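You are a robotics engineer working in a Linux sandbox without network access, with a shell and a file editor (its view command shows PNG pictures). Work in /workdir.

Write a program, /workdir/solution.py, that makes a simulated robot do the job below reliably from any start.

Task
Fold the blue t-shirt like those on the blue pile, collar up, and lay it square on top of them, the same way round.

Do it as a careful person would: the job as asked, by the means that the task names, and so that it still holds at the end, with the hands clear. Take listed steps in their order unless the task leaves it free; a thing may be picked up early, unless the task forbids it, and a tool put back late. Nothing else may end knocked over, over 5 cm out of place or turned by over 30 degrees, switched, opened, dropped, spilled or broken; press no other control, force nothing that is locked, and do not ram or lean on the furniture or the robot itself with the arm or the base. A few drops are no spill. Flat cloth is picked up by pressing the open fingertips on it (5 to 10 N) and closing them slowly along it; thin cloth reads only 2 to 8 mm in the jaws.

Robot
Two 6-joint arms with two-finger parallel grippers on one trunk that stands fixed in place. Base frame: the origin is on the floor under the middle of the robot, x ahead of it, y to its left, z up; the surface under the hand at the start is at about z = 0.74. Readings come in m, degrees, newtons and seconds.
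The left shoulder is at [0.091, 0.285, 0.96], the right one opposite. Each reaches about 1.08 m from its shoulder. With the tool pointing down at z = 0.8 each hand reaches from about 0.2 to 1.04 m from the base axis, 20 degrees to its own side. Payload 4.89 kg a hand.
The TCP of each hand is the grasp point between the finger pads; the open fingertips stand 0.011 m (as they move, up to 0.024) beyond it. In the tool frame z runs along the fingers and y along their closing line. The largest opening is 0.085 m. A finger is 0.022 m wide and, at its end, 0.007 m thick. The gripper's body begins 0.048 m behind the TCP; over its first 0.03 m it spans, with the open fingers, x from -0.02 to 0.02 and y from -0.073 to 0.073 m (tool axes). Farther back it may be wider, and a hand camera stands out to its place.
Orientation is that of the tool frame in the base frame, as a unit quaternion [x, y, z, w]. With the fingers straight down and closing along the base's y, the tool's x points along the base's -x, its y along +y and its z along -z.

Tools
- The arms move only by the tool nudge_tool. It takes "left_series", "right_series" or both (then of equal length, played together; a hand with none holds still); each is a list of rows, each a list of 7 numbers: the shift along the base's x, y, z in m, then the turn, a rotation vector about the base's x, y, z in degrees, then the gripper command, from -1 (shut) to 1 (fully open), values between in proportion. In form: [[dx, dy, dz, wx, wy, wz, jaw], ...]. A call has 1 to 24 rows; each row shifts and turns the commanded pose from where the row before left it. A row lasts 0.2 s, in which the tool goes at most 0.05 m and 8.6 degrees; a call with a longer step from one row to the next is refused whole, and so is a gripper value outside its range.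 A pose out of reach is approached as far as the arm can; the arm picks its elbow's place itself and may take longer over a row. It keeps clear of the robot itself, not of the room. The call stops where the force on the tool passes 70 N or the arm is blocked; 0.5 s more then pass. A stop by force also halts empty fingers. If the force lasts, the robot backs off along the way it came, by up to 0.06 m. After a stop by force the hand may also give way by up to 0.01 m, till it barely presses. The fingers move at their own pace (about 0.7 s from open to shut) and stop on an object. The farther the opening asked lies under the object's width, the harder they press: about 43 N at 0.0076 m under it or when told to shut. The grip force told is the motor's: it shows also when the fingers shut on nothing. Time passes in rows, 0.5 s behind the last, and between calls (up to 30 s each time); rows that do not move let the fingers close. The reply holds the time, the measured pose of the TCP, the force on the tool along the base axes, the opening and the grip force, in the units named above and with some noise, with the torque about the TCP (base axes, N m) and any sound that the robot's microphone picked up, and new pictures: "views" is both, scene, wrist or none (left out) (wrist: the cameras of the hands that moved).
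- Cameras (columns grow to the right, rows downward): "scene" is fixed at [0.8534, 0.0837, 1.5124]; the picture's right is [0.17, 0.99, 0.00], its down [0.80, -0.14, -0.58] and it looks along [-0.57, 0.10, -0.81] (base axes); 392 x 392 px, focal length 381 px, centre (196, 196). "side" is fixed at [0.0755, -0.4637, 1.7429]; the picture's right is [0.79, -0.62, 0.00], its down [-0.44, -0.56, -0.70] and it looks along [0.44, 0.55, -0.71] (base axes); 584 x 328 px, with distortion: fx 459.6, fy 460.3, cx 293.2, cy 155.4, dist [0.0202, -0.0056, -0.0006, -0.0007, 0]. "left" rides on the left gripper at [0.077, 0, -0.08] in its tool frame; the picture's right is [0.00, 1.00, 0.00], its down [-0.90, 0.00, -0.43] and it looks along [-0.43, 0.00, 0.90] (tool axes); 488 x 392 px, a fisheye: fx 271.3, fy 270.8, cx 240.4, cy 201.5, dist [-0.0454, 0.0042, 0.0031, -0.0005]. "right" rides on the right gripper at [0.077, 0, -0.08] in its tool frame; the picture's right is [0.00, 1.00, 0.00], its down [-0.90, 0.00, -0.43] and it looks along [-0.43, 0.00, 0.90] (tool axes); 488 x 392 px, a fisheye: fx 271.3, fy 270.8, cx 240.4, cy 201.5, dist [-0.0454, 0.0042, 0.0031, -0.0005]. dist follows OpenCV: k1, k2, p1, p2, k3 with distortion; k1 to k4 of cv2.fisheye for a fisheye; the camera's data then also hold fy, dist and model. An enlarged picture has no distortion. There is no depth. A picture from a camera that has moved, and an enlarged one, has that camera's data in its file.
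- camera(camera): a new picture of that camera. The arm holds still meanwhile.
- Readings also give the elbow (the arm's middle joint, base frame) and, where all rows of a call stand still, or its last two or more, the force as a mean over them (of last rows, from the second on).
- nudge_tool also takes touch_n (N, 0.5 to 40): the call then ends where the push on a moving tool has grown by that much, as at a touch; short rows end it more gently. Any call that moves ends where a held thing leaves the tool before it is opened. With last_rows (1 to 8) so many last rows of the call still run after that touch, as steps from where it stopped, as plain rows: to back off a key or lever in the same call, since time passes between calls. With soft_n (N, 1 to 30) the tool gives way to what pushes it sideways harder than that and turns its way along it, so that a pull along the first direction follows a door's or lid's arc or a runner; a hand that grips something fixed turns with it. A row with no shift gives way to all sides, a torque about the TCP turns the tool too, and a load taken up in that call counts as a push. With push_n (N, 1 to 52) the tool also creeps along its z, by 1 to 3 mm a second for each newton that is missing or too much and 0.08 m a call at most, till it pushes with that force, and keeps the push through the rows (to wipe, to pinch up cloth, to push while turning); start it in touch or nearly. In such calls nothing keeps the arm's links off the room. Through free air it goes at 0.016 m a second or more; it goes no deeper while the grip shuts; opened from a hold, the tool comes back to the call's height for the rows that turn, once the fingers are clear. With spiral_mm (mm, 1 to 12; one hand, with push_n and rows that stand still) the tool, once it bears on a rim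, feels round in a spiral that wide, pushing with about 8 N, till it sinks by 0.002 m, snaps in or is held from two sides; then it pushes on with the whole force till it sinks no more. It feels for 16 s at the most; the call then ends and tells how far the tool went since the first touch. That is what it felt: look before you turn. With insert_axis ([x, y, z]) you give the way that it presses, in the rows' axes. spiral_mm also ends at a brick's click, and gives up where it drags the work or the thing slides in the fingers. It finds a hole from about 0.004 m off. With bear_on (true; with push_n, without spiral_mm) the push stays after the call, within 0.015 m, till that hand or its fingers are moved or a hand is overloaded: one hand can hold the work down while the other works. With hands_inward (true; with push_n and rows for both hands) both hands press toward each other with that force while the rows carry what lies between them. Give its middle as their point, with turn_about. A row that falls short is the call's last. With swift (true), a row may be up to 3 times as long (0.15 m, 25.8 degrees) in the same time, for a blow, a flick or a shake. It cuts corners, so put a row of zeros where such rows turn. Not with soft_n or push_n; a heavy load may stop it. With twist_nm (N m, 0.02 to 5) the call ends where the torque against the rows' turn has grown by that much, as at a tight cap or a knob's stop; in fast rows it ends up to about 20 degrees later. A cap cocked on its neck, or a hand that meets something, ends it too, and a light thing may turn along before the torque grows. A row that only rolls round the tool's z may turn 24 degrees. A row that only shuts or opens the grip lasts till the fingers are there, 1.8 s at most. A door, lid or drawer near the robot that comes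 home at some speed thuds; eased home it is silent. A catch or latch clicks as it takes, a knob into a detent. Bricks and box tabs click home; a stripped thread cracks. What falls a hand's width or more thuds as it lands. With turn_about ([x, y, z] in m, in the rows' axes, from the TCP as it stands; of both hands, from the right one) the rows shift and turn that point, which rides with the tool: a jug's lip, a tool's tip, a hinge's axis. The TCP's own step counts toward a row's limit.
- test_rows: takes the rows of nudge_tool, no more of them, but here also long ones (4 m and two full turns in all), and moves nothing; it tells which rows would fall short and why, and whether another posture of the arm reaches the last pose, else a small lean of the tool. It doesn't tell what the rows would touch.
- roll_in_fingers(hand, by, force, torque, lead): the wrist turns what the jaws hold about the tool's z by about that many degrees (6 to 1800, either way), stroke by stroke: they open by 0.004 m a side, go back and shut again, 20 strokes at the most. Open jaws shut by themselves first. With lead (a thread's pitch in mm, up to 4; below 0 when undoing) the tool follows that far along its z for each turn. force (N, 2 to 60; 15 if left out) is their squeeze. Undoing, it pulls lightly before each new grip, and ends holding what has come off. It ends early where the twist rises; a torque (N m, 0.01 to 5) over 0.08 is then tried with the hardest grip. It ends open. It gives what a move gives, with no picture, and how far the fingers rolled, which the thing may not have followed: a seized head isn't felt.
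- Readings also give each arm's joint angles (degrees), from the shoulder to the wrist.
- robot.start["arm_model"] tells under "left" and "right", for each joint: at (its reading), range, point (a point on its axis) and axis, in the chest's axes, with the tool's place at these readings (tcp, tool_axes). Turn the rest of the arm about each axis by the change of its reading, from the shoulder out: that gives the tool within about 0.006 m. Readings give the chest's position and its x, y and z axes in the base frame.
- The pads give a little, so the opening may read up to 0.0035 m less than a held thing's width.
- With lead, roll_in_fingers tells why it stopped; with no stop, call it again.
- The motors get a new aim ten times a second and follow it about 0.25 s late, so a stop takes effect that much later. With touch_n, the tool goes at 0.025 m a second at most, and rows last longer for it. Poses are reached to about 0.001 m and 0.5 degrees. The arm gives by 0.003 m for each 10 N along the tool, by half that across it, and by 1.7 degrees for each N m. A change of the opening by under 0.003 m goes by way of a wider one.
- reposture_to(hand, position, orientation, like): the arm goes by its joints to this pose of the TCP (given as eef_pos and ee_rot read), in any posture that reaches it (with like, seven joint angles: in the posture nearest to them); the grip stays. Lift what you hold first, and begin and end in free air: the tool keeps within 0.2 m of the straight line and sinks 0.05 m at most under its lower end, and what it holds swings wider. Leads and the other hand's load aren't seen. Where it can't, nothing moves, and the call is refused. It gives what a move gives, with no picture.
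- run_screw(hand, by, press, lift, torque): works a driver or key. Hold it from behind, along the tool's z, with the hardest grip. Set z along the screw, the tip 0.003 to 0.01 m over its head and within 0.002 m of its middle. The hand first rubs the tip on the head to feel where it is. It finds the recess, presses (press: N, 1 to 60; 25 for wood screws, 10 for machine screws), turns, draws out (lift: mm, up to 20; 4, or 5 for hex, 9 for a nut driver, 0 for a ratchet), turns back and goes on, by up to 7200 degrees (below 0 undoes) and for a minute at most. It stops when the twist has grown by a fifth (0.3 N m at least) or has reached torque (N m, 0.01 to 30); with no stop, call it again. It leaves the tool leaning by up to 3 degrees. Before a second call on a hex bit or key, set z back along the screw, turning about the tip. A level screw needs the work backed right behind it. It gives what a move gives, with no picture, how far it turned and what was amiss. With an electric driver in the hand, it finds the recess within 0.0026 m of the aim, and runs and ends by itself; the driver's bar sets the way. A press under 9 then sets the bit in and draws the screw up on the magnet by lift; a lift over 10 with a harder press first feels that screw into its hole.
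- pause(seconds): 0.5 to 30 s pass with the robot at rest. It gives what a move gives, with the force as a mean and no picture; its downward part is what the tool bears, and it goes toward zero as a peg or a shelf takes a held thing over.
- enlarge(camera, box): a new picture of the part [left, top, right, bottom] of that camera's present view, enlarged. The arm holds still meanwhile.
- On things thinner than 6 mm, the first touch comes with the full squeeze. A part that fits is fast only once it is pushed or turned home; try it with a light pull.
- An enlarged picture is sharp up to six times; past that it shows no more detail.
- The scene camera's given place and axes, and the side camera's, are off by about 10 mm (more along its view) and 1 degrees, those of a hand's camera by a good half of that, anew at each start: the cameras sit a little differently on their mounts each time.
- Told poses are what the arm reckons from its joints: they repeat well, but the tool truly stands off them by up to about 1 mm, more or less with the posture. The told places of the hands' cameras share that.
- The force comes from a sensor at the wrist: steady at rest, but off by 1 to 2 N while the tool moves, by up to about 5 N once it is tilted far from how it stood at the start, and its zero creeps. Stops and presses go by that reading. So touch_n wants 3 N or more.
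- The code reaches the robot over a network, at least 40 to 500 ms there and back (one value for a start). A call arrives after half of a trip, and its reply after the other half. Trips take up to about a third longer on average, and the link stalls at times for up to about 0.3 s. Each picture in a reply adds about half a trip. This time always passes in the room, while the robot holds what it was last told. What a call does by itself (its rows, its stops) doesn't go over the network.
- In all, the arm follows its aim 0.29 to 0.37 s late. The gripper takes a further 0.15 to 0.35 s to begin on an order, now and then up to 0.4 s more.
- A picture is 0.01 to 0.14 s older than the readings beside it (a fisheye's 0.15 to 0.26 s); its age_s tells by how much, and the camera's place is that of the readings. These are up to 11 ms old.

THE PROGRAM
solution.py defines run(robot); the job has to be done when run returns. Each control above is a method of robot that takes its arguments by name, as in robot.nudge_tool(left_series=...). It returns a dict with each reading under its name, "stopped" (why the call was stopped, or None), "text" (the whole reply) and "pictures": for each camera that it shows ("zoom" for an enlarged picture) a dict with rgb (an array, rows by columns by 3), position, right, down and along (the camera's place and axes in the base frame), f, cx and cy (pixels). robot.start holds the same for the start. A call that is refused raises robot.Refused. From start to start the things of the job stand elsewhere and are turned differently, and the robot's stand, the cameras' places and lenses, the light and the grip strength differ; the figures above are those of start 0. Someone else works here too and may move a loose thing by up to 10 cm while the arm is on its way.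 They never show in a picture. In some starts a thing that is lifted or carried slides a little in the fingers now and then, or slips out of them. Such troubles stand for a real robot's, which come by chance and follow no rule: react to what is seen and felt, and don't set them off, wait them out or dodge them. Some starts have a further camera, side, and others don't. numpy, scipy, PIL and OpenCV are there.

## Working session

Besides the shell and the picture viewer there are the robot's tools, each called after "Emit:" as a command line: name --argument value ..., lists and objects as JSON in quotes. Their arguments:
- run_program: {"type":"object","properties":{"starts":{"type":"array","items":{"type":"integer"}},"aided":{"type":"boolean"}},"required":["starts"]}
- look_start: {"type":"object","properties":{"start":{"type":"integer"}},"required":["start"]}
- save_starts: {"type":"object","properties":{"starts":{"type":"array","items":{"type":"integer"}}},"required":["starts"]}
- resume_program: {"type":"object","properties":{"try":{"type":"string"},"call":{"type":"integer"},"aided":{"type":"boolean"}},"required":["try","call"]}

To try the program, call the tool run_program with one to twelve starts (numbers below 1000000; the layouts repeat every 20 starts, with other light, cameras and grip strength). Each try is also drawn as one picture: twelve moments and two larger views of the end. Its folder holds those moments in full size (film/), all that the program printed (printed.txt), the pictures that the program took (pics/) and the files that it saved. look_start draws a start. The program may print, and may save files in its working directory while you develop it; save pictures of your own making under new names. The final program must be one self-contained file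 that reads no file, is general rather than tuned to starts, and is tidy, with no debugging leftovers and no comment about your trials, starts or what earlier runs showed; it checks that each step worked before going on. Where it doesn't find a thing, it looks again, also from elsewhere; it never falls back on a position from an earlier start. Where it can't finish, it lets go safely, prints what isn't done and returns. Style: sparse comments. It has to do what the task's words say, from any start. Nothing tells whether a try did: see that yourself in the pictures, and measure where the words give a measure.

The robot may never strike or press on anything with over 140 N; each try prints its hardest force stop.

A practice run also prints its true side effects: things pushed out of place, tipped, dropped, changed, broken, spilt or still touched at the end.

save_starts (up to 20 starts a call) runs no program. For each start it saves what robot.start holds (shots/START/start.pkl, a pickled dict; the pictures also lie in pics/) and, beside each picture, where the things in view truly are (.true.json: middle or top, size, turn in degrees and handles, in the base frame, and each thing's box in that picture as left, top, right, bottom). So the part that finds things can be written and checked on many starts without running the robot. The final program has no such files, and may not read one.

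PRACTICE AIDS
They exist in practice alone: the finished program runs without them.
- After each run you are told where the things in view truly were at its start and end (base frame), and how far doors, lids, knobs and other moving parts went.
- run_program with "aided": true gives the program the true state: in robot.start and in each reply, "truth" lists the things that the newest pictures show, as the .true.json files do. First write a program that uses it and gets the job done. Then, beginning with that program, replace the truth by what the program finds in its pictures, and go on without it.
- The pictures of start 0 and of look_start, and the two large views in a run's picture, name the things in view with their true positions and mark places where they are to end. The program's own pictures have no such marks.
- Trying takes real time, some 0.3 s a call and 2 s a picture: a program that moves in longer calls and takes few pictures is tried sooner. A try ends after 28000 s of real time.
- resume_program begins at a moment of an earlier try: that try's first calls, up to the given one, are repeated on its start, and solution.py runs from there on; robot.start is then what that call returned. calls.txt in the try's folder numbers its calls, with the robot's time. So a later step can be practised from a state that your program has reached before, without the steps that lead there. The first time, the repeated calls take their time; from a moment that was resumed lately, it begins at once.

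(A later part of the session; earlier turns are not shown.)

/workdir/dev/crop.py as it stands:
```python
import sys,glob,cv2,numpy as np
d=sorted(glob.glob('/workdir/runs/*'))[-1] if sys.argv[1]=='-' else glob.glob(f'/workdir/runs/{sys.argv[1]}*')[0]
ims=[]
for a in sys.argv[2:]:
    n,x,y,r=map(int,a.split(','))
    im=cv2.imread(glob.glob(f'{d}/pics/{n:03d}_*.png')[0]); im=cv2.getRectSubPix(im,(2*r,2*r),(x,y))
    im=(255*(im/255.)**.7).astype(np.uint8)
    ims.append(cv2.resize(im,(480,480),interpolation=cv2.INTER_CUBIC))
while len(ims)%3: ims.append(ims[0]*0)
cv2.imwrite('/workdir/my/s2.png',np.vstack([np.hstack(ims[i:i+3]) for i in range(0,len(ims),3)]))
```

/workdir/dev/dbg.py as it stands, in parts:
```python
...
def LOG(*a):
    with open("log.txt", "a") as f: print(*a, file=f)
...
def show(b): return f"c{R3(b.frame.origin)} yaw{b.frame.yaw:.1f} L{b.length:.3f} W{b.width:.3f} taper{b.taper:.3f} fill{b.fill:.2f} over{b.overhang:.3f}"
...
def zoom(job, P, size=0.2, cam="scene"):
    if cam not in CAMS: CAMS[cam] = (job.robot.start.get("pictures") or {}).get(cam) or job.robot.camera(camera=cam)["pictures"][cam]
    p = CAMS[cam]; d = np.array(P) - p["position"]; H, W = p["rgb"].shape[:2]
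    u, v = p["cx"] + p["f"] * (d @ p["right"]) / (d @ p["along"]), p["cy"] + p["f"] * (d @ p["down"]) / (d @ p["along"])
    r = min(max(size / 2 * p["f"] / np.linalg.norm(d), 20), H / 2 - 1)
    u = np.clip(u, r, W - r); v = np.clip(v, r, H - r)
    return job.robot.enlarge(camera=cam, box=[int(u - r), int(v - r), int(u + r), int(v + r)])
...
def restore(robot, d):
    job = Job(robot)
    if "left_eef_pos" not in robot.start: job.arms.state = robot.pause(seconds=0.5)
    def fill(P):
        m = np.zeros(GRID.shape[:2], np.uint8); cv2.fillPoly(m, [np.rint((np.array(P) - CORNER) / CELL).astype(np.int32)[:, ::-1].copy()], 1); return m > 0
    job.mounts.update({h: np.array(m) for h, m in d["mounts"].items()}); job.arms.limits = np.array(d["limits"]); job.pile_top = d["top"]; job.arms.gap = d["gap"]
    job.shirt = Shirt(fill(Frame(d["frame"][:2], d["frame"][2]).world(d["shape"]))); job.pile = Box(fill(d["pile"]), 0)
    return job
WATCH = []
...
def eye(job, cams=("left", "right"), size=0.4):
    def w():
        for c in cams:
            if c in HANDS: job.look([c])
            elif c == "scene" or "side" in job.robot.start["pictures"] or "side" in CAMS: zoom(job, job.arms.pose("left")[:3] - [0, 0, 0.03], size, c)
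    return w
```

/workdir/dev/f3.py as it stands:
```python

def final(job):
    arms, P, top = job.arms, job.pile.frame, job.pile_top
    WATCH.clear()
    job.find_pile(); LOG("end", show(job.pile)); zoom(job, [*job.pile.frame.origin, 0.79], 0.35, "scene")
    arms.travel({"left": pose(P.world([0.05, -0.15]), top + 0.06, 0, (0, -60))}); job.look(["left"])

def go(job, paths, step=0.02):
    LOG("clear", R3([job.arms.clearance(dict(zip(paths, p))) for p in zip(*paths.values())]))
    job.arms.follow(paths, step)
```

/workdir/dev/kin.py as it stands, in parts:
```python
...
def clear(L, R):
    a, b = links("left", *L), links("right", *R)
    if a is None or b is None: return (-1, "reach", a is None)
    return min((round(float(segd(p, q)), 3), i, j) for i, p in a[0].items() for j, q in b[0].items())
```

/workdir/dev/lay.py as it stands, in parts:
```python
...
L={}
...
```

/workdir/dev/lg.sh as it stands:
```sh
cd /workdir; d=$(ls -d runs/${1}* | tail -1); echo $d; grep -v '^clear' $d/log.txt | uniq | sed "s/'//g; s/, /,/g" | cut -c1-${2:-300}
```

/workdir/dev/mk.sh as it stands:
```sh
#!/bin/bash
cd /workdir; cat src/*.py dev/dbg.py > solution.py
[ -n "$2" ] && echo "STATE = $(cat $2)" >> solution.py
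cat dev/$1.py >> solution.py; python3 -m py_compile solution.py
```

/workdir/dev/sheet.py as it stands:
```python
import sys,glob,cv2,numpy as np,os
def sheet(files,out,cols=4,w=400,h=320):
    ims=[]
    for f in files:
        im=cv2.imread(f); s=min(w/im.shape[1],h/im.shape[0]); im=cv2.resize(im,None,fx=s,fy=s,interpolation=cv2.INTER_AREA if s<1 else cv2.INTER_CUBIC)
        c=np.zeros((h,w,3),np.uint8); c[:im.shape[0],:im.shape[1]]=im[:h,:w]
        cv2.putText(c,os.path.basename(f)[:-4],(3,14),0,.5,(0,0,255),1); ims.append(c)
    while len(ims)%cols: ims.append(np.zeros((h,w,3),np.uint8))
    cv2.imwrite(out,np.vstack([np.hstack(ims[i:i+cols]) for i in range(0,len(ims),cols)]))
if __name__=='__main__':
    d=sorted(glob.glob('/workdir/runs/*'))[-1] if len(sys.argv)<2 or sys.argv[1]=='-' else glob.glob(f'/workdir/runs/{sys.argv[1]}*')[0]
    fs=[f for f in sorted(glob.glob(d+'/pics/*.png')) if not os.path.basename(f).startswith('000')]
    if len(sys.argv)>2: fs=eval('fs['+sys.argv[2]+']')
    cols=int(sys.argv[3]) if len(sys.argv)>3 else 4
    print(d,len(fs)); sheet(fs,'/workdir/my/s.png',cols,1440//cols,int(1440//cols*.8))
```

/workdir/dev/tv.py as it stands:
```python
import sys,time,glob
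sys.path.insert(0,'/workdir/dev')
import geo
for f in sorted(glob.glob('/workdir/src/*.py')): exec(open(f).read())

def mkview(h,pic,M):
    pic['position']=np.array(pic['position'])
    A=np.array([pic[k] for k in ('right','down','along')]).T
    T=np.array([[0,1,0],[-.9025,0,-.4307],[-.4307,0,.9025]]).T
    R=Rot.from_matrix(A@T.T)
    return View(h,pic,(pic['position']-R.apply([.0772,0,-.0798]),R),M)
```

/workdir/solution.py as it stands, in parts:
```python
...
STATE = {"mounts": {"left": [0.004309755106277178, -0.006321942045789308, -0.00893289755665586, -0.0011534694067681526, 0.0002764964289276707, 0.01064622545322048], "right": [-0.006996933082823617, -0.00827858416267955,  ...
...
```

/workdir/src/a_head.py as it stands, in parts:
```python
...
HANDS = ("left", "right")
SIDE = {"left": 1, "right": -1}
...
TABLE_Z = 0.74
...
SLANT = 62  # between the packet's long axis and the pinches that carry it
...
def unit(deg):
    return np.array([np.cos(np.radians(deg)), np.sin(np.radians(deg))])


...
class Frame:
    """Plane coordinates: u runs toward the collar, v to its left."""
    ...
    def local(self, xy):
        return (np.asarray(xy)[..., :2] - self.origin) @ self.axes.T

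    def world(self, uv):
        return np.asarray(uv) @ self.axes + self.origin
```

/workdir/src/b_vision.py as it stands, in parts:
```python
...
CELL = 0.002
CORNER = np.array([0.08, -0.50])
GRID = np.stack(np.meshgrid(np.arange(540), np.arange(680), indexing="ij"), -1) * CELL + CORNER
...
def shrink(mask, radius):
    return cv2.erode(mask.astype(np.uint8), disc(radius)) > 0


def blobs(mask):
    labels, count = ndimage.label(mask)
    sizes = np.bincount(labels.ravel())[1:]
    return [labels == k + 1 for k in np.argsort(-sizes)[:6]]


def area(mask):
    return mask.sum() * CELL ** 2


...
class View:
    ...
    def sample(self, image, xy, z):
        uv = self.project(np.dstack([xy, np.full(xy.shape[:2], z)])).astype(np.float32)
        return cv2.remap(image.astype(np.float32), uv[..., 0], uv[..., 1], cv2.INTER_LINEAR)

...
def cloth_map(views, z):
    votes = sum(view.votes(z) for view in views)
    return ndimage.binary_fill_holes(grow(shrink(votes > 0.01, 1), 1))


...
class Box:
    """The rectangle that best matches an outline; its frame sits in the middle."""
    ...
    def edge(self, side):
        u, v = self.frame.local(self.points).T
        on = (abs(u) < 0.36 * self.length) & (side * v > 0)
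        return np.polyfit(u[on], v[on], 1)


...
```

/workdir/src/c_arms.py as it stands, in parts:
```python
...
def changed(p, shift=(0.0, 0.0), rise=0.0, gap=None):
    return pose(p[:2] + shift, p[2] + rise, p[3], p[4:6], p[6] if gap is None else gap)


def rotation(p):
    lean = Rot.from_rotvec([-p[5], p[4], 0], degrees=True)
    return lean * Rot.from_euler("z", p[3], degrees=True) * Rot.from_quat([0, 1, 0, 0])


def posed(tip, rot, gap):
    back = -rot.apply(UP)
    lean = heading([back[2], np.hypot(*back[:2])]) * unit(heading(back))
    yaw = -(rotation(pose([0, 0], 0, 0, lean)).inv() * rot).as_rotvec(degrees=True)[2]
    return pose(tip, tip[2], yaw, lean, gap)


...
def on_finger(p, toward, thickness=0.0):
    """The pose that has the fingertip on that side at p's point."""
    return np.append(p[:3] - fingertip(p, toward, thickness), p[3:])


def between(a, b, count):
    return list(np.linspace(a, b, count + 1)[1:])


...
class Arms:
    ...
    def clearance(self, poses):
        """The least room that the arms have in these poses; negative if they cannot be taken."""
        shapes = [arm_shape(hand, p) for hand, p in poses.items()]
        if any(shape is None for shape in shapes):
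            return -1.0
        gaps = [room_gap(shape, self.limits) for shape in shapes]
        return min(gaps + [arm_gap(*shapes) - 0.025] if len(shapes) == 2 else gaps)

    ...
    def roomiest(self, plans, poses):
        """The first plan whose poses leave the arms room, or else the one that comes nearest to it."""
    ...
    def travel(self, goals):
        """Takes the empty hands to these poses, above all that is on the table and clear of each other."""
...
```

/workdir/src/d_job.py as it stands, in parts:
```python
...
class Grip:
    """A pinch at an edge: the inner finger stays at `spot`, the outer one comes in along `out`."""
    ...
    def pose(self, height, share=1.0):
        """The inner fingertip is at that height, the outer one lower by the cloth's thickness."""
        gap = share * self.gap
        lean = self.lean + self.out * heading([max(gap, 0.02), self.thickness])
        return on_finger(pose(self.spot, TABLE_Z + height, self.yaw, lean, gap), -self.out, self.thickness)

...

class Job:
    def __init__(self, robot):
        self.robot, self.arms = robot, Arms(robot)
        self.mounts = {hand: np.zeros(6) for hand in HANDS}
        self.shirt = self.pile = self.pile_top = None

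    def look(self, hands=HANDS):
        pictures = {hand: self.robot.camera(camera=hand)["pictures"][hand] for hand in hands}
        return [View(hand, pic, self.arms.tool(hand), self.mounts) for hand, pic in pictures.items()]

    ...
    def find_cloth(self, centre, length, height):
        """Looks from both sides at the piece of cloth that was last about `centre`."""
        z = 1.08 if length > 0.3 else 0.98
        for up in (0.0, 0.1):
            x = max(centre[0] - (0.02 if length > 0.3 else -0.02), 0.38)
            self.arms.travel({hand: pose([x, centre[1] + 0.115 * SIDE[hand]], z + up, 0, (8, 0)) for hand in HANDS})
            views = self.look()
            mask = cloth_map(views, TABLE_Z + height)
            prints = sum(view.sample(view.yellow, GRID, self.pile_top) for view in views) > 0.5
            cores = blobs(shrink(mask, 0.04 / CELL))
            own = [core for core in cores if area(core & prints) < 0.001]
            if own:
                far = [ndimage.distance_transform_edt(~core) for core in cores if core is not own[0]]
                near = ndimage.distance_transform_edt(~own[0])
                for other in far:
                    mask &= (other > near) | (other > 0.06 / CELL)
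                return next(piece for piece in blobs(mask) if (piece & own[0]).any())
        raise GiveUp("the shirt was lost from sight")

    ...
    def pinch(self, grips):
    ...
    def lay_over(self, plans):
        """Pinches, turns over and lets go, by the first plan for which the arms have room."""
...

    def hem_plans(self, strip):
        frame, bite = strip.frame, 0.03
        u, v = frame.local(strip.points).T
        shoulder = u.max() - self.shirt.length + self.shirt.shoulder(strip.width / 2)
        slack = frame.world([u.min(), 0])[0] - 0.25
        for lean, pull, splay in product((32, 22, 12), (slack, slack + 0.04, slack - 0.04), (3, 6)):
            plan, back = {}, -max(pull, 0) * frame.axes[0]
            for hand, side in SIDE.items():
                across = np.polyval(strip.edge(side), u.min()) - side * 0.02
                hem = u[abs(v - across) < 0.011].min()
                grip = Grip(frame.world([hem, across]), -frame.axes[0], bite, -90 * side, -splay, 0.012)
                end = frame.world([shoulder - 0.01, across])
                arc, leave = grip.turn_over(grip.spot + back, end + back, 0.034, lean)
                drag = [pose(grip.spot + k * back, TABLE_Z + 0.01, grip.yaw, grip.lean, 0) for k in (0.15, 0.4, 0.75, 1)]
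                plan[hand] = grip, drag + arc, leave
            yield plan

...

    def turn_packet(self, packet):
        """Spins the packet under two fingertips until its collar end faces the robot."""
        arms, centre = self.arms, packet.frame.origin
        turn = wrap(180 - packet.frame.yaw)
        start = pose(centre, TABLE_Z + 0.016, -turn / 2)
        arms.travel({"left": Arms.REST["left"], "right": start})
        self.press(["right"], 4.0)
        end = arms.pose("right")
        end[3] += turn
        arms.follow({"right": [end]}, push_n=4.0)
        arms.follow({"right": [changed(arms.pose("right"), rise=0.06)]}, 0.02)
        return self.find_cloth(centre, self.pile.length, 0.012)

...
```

View /workdir/my/s.png

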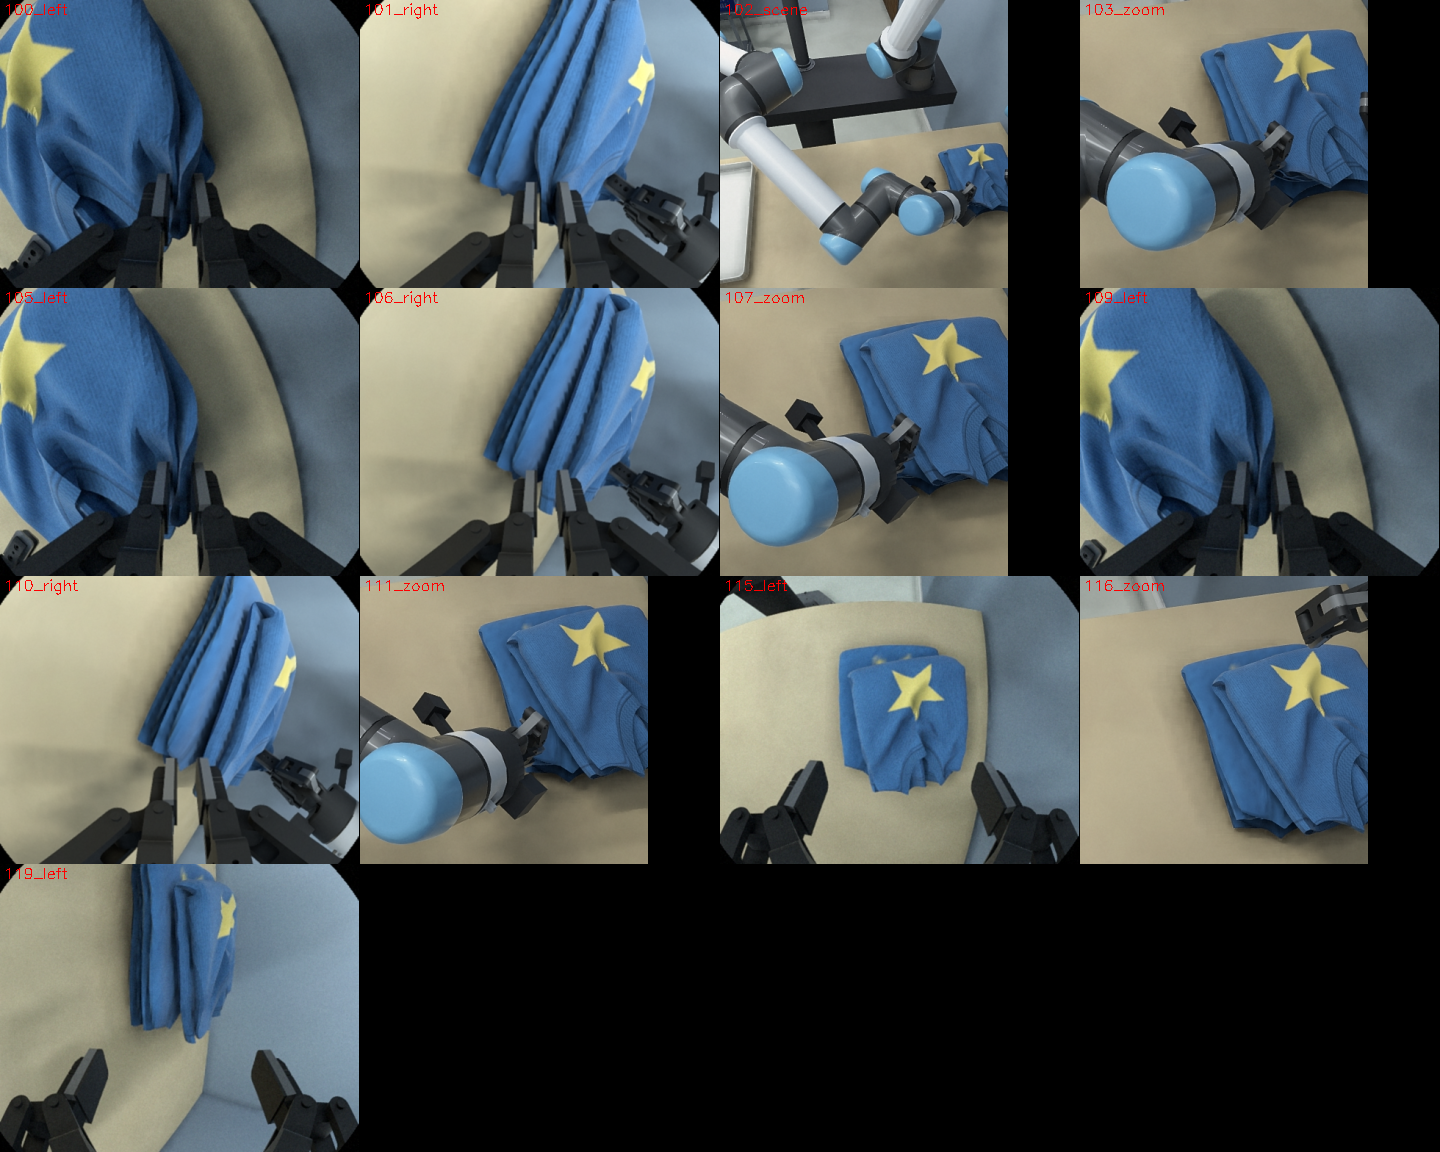

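```bash
cd /workdir && cp src/d_job.py dev/d_job_flipcarry.py && python3 - <<'E'
s=open('src/d_job.py').read()
i=s.index('    def hem_plans'); j=s.index('    def turn_packet')
s=s[:i]+'''    def top_plans(self, strip):
        """Ways to roll the upper half over onto the lower one, low enough to keep the sleeves inside."""
        frame = strip.frame
        u = frame.local(strip.points)[:, 0]
        start, end = u.max() - 0.052, -strip.length / 2 + 0.022

        def plan(hand, lean):
            side = SIDE[hand]
            grip = corner_grip(strip, side, start, 0.026, 0.003)
            v, path = frame.local(grip.spot)[1], []
            for a in range(20, 181, 20):
                turn = Rot.from_euler("zyz", [side * SLANT, -a, frame.yaw], degrees=True)
                tip = [*frame.world([start - 0.1 * (a / 180) ** 2, v]), TABLE_Z + 0.004 + 0.05 * unit(min(a, 90))[1]]
                path.append(posed(tip, turn * rotation(pose([0, 0], 0, -90 * side, (10 + (170 - lean) * a / 180, 0))), 0))
            last = np.array([*frame.world([end, v]), TABLE_Z + 0.02, *path[-1][3:]])
            path += between(path[-1], changed(last, 0.03 * frame.axes[0], 0.025), 6) + [last]
            away = unit(frame.yaw + side * (180 - SLANT))
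            free = on_finger(changed(last, gap=0.035), away)
            return grip, path, between(last, free, 3) + [free, changed(free, 0.03 * away, 0.004), changed(free, 0.03 * away, 0.05)]

        for lean in (45, 35, 25, 15):
            yield {hand: plan(hand, lean) for hand in HANDS}

    def fold_top(self, strip):
        self.lay_over(self.top_plans(strip))
        return self.find_cloth(strip.frame.world([-strip.length / 4, 0]), self.pile.length, 0.012)

'''+s[j:]
s=s.replace('''class Job:''','''def corner_grip(box, side, u, inset, thickness):
    """A pinch through all layers of folded cloth, from its side near the collar end."""
    lane = Frame(box.frame.world([u, np.polyval(box.edge(side), u) - side * inset]), box.frame.yaw + side * SLANT)
    along, across = lane.local(box.points).T
    bite = along[abs(across) < 0.014].max()
    return Grip(lane.world([bite, 0]), lane.axes[0], bite, 0, 0, 0.012, thickness)


class Job:''')
s=s.replace('''            prints = sum(view.sample(view.yellow, GRID, self.pile_top) for view in views) > 0.5
            cores = blobs(shrink(mask, 0.04 / CELL))
            own = [core for core in cores if area(core & prints) < 0.001]
''','''            cores = blobs(shrink(mask, 0.04 / CELL))
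            places = cKDTree([centre, self.pile.frame.origin])
            own = [core for core in cores if places.query(GRID[core].mean(0))[1] == 0]
''')
open('src/d_job.py','w').write(s)
E
cat >> dev/f3.py <<'E'

def watched(job, plans, cuts):
    arms = job.arms
    P = lambda plan:{h:[g.pose(.12),g.pose(0)]+arc[1::2]+lv[-2:] for h,(g,arc,lv) in plan.items()}
    plan = arms.roomiest(plans, P)
    grips, arcs, leaves = (dict(zip(plan, part)) for part in zip(*plan.values()))
    arms.travel({h: g.pose(0.07) for h, g in grips.items()})
    job.pinch(grips); eye(job, ("left", "right", "scene"))()
    WATCH.append(eye(job, ("left", "right", "scene")))
    for a, b in zip([0] + cuts, cuts + [99]):
        go(job, {h: p[a:b] for h, p in arcs.items()}, 0.03)
    WATCH.clear()
    go(job, leaves)
E
cat dev/f3.py > dev/e14.py; cat >> dev/e14.py <<'E'

def run(robot):
    job = restore(robot, STATE); arms = job.arms; job.pile_top = 0.782
    m = cloth_map(job.look(), TABLE_Z + 0.004)
    strip = Box([b for b in blobs(m) if GRID[b][:, 1].mean() < 0.25][0], 0); LOG(show(strip))
    watched(job, job.top_plans(strip), [9, 12])
    packet = Box(job.find_cloth(strip.frame.world([-strip.length / 4, 0]), job.pile.length, 0.012), 180); LOG(show(packet))
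    zoom(job, [*packet.frame.origin, 0.75], 0.35)
E
bash dev/mk.sh e14 runs/010_start0/s2.json
cat > dev/t8.py <<'E'
exec(open('/workdir/dev/tv.py').read())
from lay import L
class R: start={}
def fill(P):
    m = np.zeros(GRID.shape[:2], np.uint8); cv2.fillPoly(m, [np.rint((np.array(P) - CORNER) / CELL).astype(np.int32)[:, ::-1].copy()], 1); return m > 0
sh=np.array([[0,-.088],[.425,-.088],[.445,-.05],[.43,0],[.445,.05],[.425,.088],[0,.088]])
for n,l in L.items():
    job=Job(R); arms=job.arms
    arms.limits=np.array([l['tray'][0]+.48,.59 if l['tray'][1]<-.36 else .64 if l['tray'][1]<-.3 else .71 if n==1 else .69])
    strip=Box(fill(Frame([max(l['hem'][0],.25),l['hem'][1]],l['yaw']).world(sh)),0)
    P=lambda plan:{h:[g.pose(.12),g.pose(0)]+arc[1::2]+lv[-2:] for h,(g,arc,lv) in plan.items()}
    plans=list(job.top_plans(strip)); p=arms.roomiest(plans,P)
    print(n,[i for i,q in enumerate(plans) if q is p],[round(1000*arms.clearance(dict(zip(p,q)))) for q in zip(*P(p).values())], l['hem'])
    if n==0:
        np.set_printoptions(suppress=True)
        for h in p: print(np.round(P(p)[h],2))
E
python3 dev/t8.py
```

```text
0 [0] [19, 19, 77, 39, 32, 84, 81, 81, -1000, -1000, -1000, -1000] [0.3165 0.1425]
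[[   0.72    0.22    0.86  -28.77    1.7     3.09    0.05]
 [   0.72    0.22    0.74  -28.77    1.7     3.09    0.05]
 [   0.71    0.2     0.78  -40.64  -17.29   33.59    0.  ]
 [   0.69    0.2     0.79  -70.44  -22.41   56.17    0.  ]
 [   0.67    0.2     0.79 -110.86  -12.27   63.03    0.  ]
 [   0.63    0.2     0.79 -143.18  -12.55   49.91    0.  ]
 [   0.57    0.2     0.79 -152.77  -20.59   40.01    0.  ]
 [   0.49    0.2     0.79 -152.77  -20.59   40.01    0.  ]
 [   0.41    0.2     0.79 -152.77  -20.59   40.01    0.  ]
 [   0.34    0.2     0.76 -152.77  -20.59   40.01    0.  ]
 [   0.33    0.22    0.78 -152.77  -20.59   40.01    0.04]
 [   0.33    0.22    0.82 -152.77  -20.59   40.01    0.04]]
[[  0.72   0.05   0.86  27.23   1.63  -3.17   0.05]
 [  0.72   0.05   0.74  27.23   1.63  -3.17   0.05]
 [  0.7    0.07   0.78  39.09 -18.19 -33.11   0.  ]
 [  0.69   0.07   0.79  68.89 -23.92 -55.55   0.  ]
 [  0.66   0.08   0.79 109.31 -13.97 -62.68   0.  ]
 [  0.63   0.08   0.79 141.63 -13.89 -49.55   0.  ]
 [  0.57   0.08   0.79 151.23 -21.66 -39.44   0.  ]
 [  0.49   0.08   0.79 151.23 -21.66 -39.44   0.  ]
 [  0.41   0.08   0.79 151.23 -21.66 -39.44   0.  ]
 [  0.34   0.08   0.76 151.23 -21.66 -39.44   0.  ]
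 [  0.33   0.06   0.78 151.23 -21.66 -39.44   0.04]
 [  0.33   0.06   0.82 151.23 -21.66 -39.44   0.04]]
1 [2] [18, 18, 81, 57, 86, 81, 38, 38, 38, 38, 63, 63] [0.3755 0.1205]
2 [3] [19, 19, 81, 84, 85, 60, 9, 9, 9, 9, 31, 31] [0.2025 0.0235]
3 [1] [19, 19, 80, 59, 86, 83, 69, 69, 69, 69, 95, 95] [0.361 0.047]
4 [2] [20, 20, 82, 71, 87, 82, 39, 39, 39, 39, 36, 64] [ 0.271  -0.0055]
5 [3] [19, 19, 82, 85, 86, 61, 9, 9, 9, 9, 32, 32] [0.271  0.0415]
6 [2] [17, 17, 79, 76, 84, 79, 37, 37, 37, 37, 61, 61] [0.296 0.018]
7 [3] [19, 19, 81, 82, 85, 60, 9, 9, 9, 9, 31, 31] [0.2585 0.022 ]
8 [2] [18, 18, 81, 76, 86, 81, 38, 38, 38, 38, 46, 63] [0.2675 0.0035]
9 [1] [19, 19, 80, 62, 86, 83, 69, 69, 69, 69, 88, 95] [ 0.331 -0.003]
10 [3] [18, 18, 81, 83, 85, 60, 9, 9, 9, 9, 31, 31] [0.1885 0.0235]
11 [3] [17, 17, 79, 77, 83, 58, 7, 7, 7, 7, 29, 29] [0.2895 0.0425]
12 [2] [19, 19, 81, 60, 86, 81, 39, 39, 39, 39, 63, 63] [0.3875 0.1175]
13 [3] [19, 19, 81, 80, 85, 60, 9, 9, 9, 9, 31, 31] [0.2485 0.0355]
14 [2] [19, 19, 81, 76, 86, 81, 39, 39, 39, 39, 63, 63] [0.312  0.0065]
15 [0] [19, 19, 77, 41, 36, 84, 81, -1000, -1000, -1000, -1000, -1000] [0.2445 0.1075]
16 [2] [19, 19, 81, 71, 86, 81, 39, 39, 39, 32, 29, 59] [ 0.259 -0.009]
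17 [3] [19, 19, 82, 78, 85, 61, 9, 9, 9, 9, 31, 31] [0.2    0.0355]
18 [2] [19, 19, 81, 72, 86, 81, 38, 38, 38, 38, 63, 63] [0.3305 0.0255]
19 [3] [19, 19, 81, 66, 85, 60, 9, 9, 9, 9, 31, 31] [0.3445 0.1195]
```

```bash
cd /workdir && python3 - <<'E'
s=open('src/d_job.py').read()
s=s.replace('''        frame = strip.frame
        u = frame.local(strip.points)[:, 0]
        start, end = u.max() - 0.052, -strip.length / 2 + 0.022

        def plan(hand, lean):
            side = SIDE[hand]
            grip = corner_grip(strip, side, start, 0.026, 0.003)
            v, path = frame.local(grip.spot)[1], []
''','''        start, end = strip.frame.local(strip.points)[:, 0].max() - 0.052, -strip.length / 2 + 0.022

        def plan(hand, lean, pull):
            side, frame = SIDE[hand], Frame(strip.frame.world([pull, 0]), strip.frame.yaw)
            grip = corner_grip(strip, side, start, 0.026, 0.003)
            v = frame.local(grip.spot)[1]
            path = [changed(grip.pose(0.008, 0), k * pull * frame.axes[0]) for k in (0.15, 0.4, 0.75, 1)]
''')
s=s.replace('''        for lean in (45, 35, 25, 15):
            yield {hand: plan(hand, lean) for hand in HANDS}''','''        for lean, pull in product((45, 35, 25, 15), np.arange(0, 0.17, 0.04)):
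            yield {hand: plan(hand, lean, pull) for hand in HANDS}''')
open('src/d_job.py','w').write(s)
E
python3 dev/t8.py | grep -v '^ *\['; sed -i 's/\[9, 12\]/[13, 16]/' dev/e14.py; bash dev/mk.sh e14 runs/010_start0/s2.json
```

```text
0 [3] [19, 19, -7, -7, 77, 41, 35, 84, 81, 81, 81, 71, 87, 111] [0.3165 0.1425]
1 [6] [18, 18, -7, -7, 80, 50, 71, 83, 69, 69, 69, 69, 95, 95] [0.3755 0.1205]
2 [12] [19, 19, -7, -7, 81, 73, 84, 81, 38, 38, 38, 38, 63, 63] [0.2025 0.0235]
3 [1] [19, 19, -7, -7, 77, 50, 53, 84, 82, 82, 82, 66, 77, 111] [0.361 0.047]
4 [3] [20, 20, -6, -6, 57, 51, 55, 85, 82, 82, 82, 48, 59, 102] [ 0.271  -0.0055]
5 [8] [19, 19, -7, -7, 55, 56, 70, 83, 70, 70, 70, 70, 96, 96] [0.271  0.0415]
6 [7] [17, 17, -9, -9, 79, 64, 79, 81, 67, 67, 67, 67, 94, 94] [0.296 0.018]
7 [3] [19, 19, -7, -7, 77, 51, 54, 84, 82, 82, 82, 50, 61, 104] [0.2585 0.022 ]
8 [7] [18, 18, -7, -7, 80, 64, 86, 83, 69, 69, 69, 69, 95, 95] [0.2675 0.0035]
9 [1] [19, 19, -7, -7, 77, 52, 57, 84, 82, 82, 82, 44, 57, 101] [ 0.331 -0.003]
10 [3] [18, 18, -7, -7, 77, 51, 55, 84, 81, 81, 81, 49, 60, 104] [0.1885 0.0235]
11 [3] [17, 17, -9, -9, 75, 49, 50, 82, 80, 80, 80, 72, 78, 109] [0.2895 0.0425]
12 [6] [19, 19, -7, -7, 81, 52, 75, 83, 69, 69, 69, 69, 95, 95] [0.3875 0.1175]
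13 [4] [19, 19, -7, -7, 77, 51, 53, 84, 81, 81, 81, 76, 84, 111] [0.2485 0.0355]
14 [4] [19, 19, -7, -7, 32, 38, 54, 71, 82, 82, 82, 82, 101, 111] [0.312  0.0065]
15 [9] [19, 19, -7, -7, 45, 47, 60, 80, 69, 69, 69, 69, 95, 95] [0.2445 0.1075]
16 [3] [19, 19, -7, -7, 78, 51, 55, 85, 82, 82, 82, 45, 57, 102] [ 0.259 -0.009]
17 [3] [19, 19, -7, -7, 77, 49, 50, 84, 82, 82, 82, 45, 56, 100] [0.2    0.0355]
18 [6] [19, 19, -7, -7, 80, 61, 85, 83, 69, 69, 69, 69, 95, 95] [0.3305 0.0255]
19 [11] [19, 19, -7, -7, 81, 58, 86, 81, 39, 39, 39, 39, 63, 63] [0.3445 0.1195]
```

Emit:
resume_program --try "runs/010_start0" --call 28 --aided true

```text
start 0: the program ran to its end; ended at 109 s after 29 calls; force stops 0; side effects: none; picture: runs/019_start0/film.png
truly, at the start (base frame, m): blue t-shirt middle [0.548, 0.139, 0.742], its own corners (two of the hem, then the upper outer ends) [[0.314, -0.024, 0.742], [0.319, 0.309, 0.742], [0.666, 0.39, 0.743], [0.659, -0.115, 0.743]], the middle of its top edge [0.751, 0.136, 0.742], 100% lying open; folded blue t-shirt middle [0.497, 0.495, 0.771], turned -88.0 degrees; folded blue t-shirt middle [0.507, 0.5, 0.75], turned -91.0 degrees; white order tray middle [0.5, -0.285, 0.76], turned -90.0 degrees
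truly, at the end (base frame, m): blue t-shirt middle [0.484, 0.138, 0.754], its own corners (two of the hem, then the upper outer ends) [[0.381, 0.117, 0.754], [0.381, 0.172, 0.754], [0.502, 0.118, 0.754], [0.471, 0.177, 0.752]], the middle of its top edge [0.394, 0.13, 0.748], 26% lying open; folded blue t-shirt middle [0.497, 0.495, 0.771], turned -88.0 degrees; folded blue t-shirt middle [0.507, 0.5, 0.75], turned -91.0 degrees; white order tray middle [0.5, -0.285, 0.76], turned -90.0 degrees
```

```bash
cd /workdir && bash dev/lg.sh; python3 dev/sheet.py - 2: 4
```

```text
runs/019_start0
   TRUTH {corners: [[0.313,0.215,0.742],[0.316,0.047,0.753],[0.739,0.049,0.749],[0.738,0.227,0.75]],top_z: 0.765,own_corners: [[0.329,0.106,0.755],[0.33,0.158,0.76],[0.655,0.085,0.76],[0.642,0.176,0.756]],lies_open: 0.52,neck: [0.746,0.138,0.742]}
c[0.532,0.133] yaw1.3 L0.433 W0.174 taper0.005 fill1.01 over0.008
[69.2|8] n11 l:[0.715,0.22,0.805][-27,2,3] F1.0 g49.9/0 r:[0.719,0.053,0.805][29,2,-3] F-0.4 g49.9/0 
[70.8|13] n2 l:[0.715,0.22,0.747][-27,2,3] F0.3 g49.9/0 r:[0.719,0.054,0.748][29,2,-3] F-0.5 g49.9/0 
[72.8|24] n5P l:[0.715,0.219,0.74][-27,2,3] F8.7 g50.3/1 r:[0.719,0.054,0.739][29,2,-3] F7.0 g50.3/2 
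[75.2|43] n7P l:[0.705,0.2,0.744][-27,4,7] F5.8 g3.5/43 r:[0.707,0.073,0.743][29,4,-7] F5.4 g3.9/12 
   TRUTH {corners: [[0.316,0.215,0.743],[0.319,0.046,0.753],[0.744,0.093,0.741],[0.755,0.193,0.745]],top_z: 0.765,own_corners: [[0.332,0.106,0.755],[0.332,0.157,0.76],[0.659,0.087,0.759],[0.644,0.178,0.755]],lies_open: 0.49,neck: [0.743,0.14,0.742]}
[83.5|112] n24 l:[0.742,0.198,0.792][-111,-1,59] F-1.5 g3.5/43 r:[0.745,0.076,0.79][113,1,-59] F1.5 g3.9/11 
[86.7|136] n10 l:[0.683,0.197,0.792][-151,-12,22] F0.2 g3.5/42 r:[0.686,0.075,0.79][153,-12,-22] F-1.3 g3.9/11 
   TRUTH {corners: [[0.394,0.223,0.743],[0.395,0.054,0.753],[0.719,0.051,0.78],[0.717,0.225,0.786]],top_z: 0.808,own_corners: [[0.409,0.114,0.755],[0.41,0.165,0.76],[0.702,0.089,0.773],[0.709,0.182,0.758]],lies_open: 0.4,neck: [0.654,0.138,0.762]}
[90.7|163] n6 l:[0.565,0.195,0.789][-151,-12,22] F-0.4 g3.5/43 r:[0.568,0.071,0.789][153,-11,-22] F-1.0 g3.9/11 
   TRUTH {corners: [[0.394,0.223,0.742],[0.395,0.054,0.753],[0.663,0.056,0.771],[0.661,0.231,0.757]],top_z: 0.806,own_corners: [[0.409,0.114,0.754],[0.41,0.166,0.76],[0.63,0.107,0.749],[0.616,0.182,0.76]],lies_open: 0.33,neck: [0.535,0.136,0.759]}
[95.1|196] n8 l:[0.416,0.192,0.761][-151,-12,22] F0.4 g3.5/43 r:[0.419,0.068,0.76][153,-11,-22] F-0.7 g3.9/11 
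   TRUTH {corners: [[0.373,0.225,0.742],[0.367,0.056,0.752],[0.579,0.055,0.75],[0.573,0.22,0.76]],top_z: 0.782,own_corners: [[0.381,0.117,0.754],[0.382,0.173,0.755],[0.501,0.118,0.755],[0.471,0.177,0.752]],lies_open: 0.26,neck: [0.396,0.133,0.75]}
[99.7|225] n9 l:[0.409,0.203,0.816][-150,-12,22] F-0.9 g35.1/0 r:[0.413,0.056,0.817][153,-11,-22] F-1.2 g35.1/0 
[105.6|229] n24 l:[0.443,0.244,0.974][-7,8,1] F-0.7 g83.1/0 r:[0.443,0.017,0.974][7,7,-1] F-0.2 g83.5/0 
[107.0|230] n2 l:[0.444,0.245,0.98][0,8,0] F-0.1 g83.1/0 r:[0.444,0.015,0.979][0,8,0] F-0.3 g83.5/0 
   TRUTH {corners: [[0.371,0.225,0.742],[0.367,0.056,0.753],[0.58,0.055,0.748],[0.574,0.22,0.759]],top_z: 0.784,own_corners: [[0.381,0.117,0.754],[0.381,0.172,0.754],[0.502,0.118,0.754],[0.471,0.177,0.752]],lies_open: 0.26,neck: [0.394,0.13,0.748]}
c[0.478,0.138] yaw180.8 L0.217 W0.179 taper-0.018 fill1.00 over0.003
/workdir/runs/019_start0 16
```

View /workdir/my/s.png

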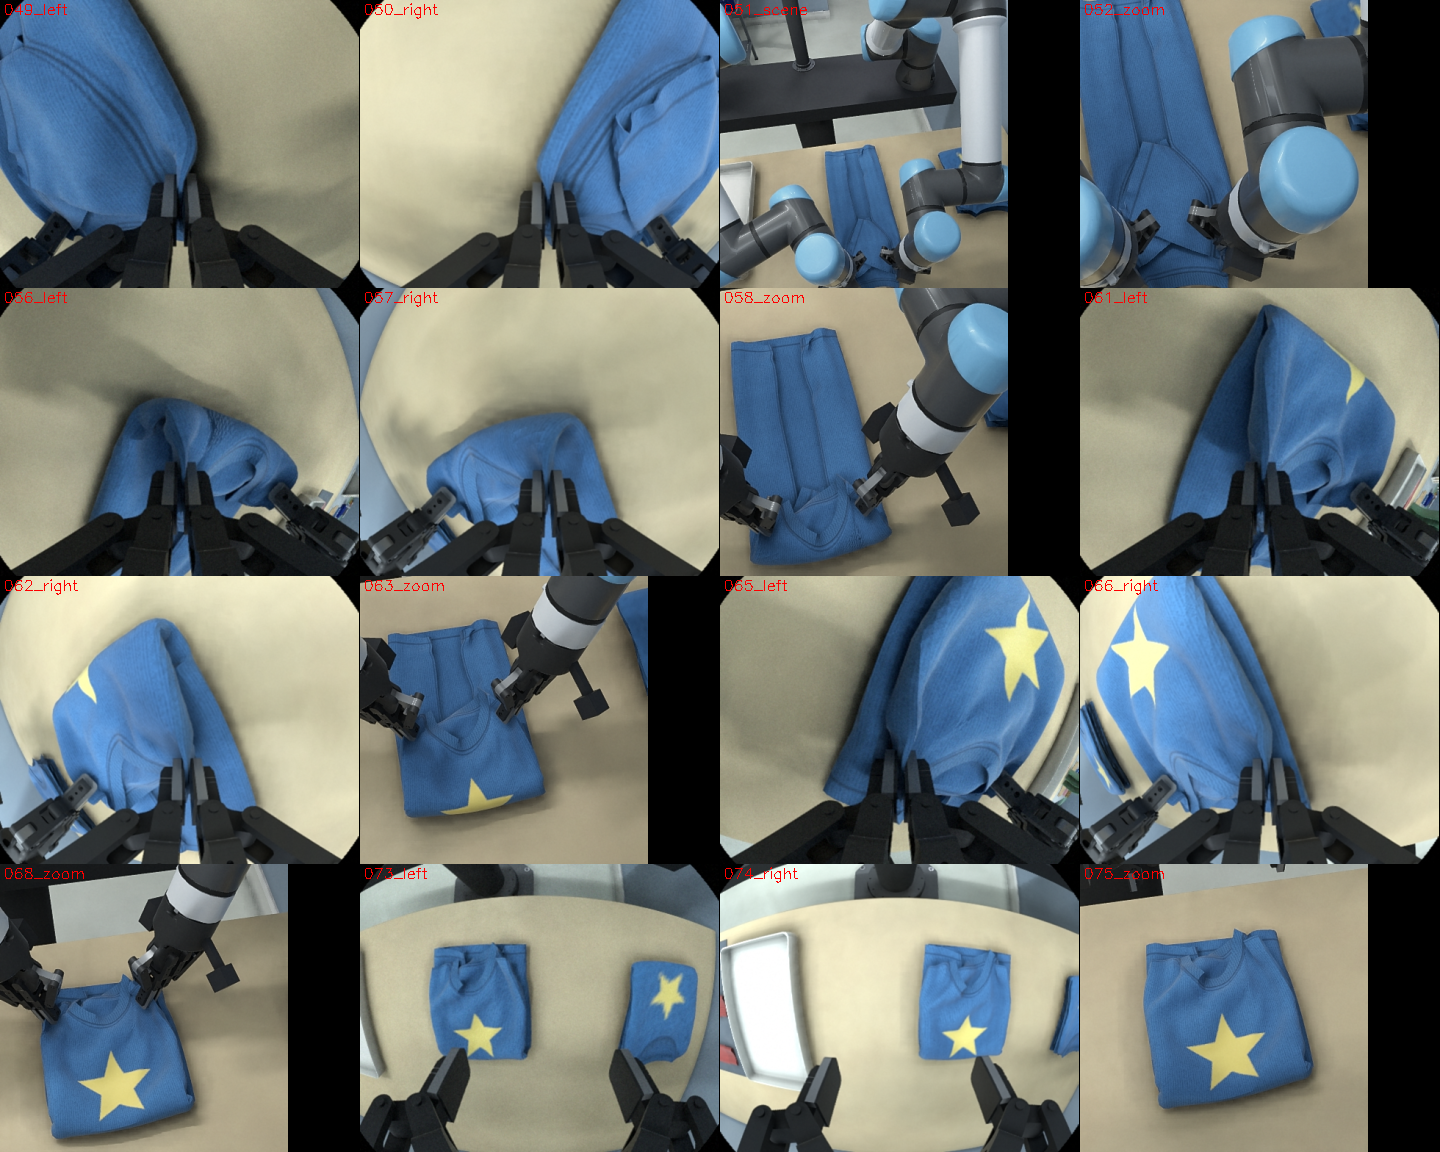

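```bash
cd /workdir && python3 dev/crop.py 019 52,170,300,90 58,150,290,100 63,160,220,100 68,150,210,100 73,165,180,90 75,190,200,130
```

```text
(no output)
```

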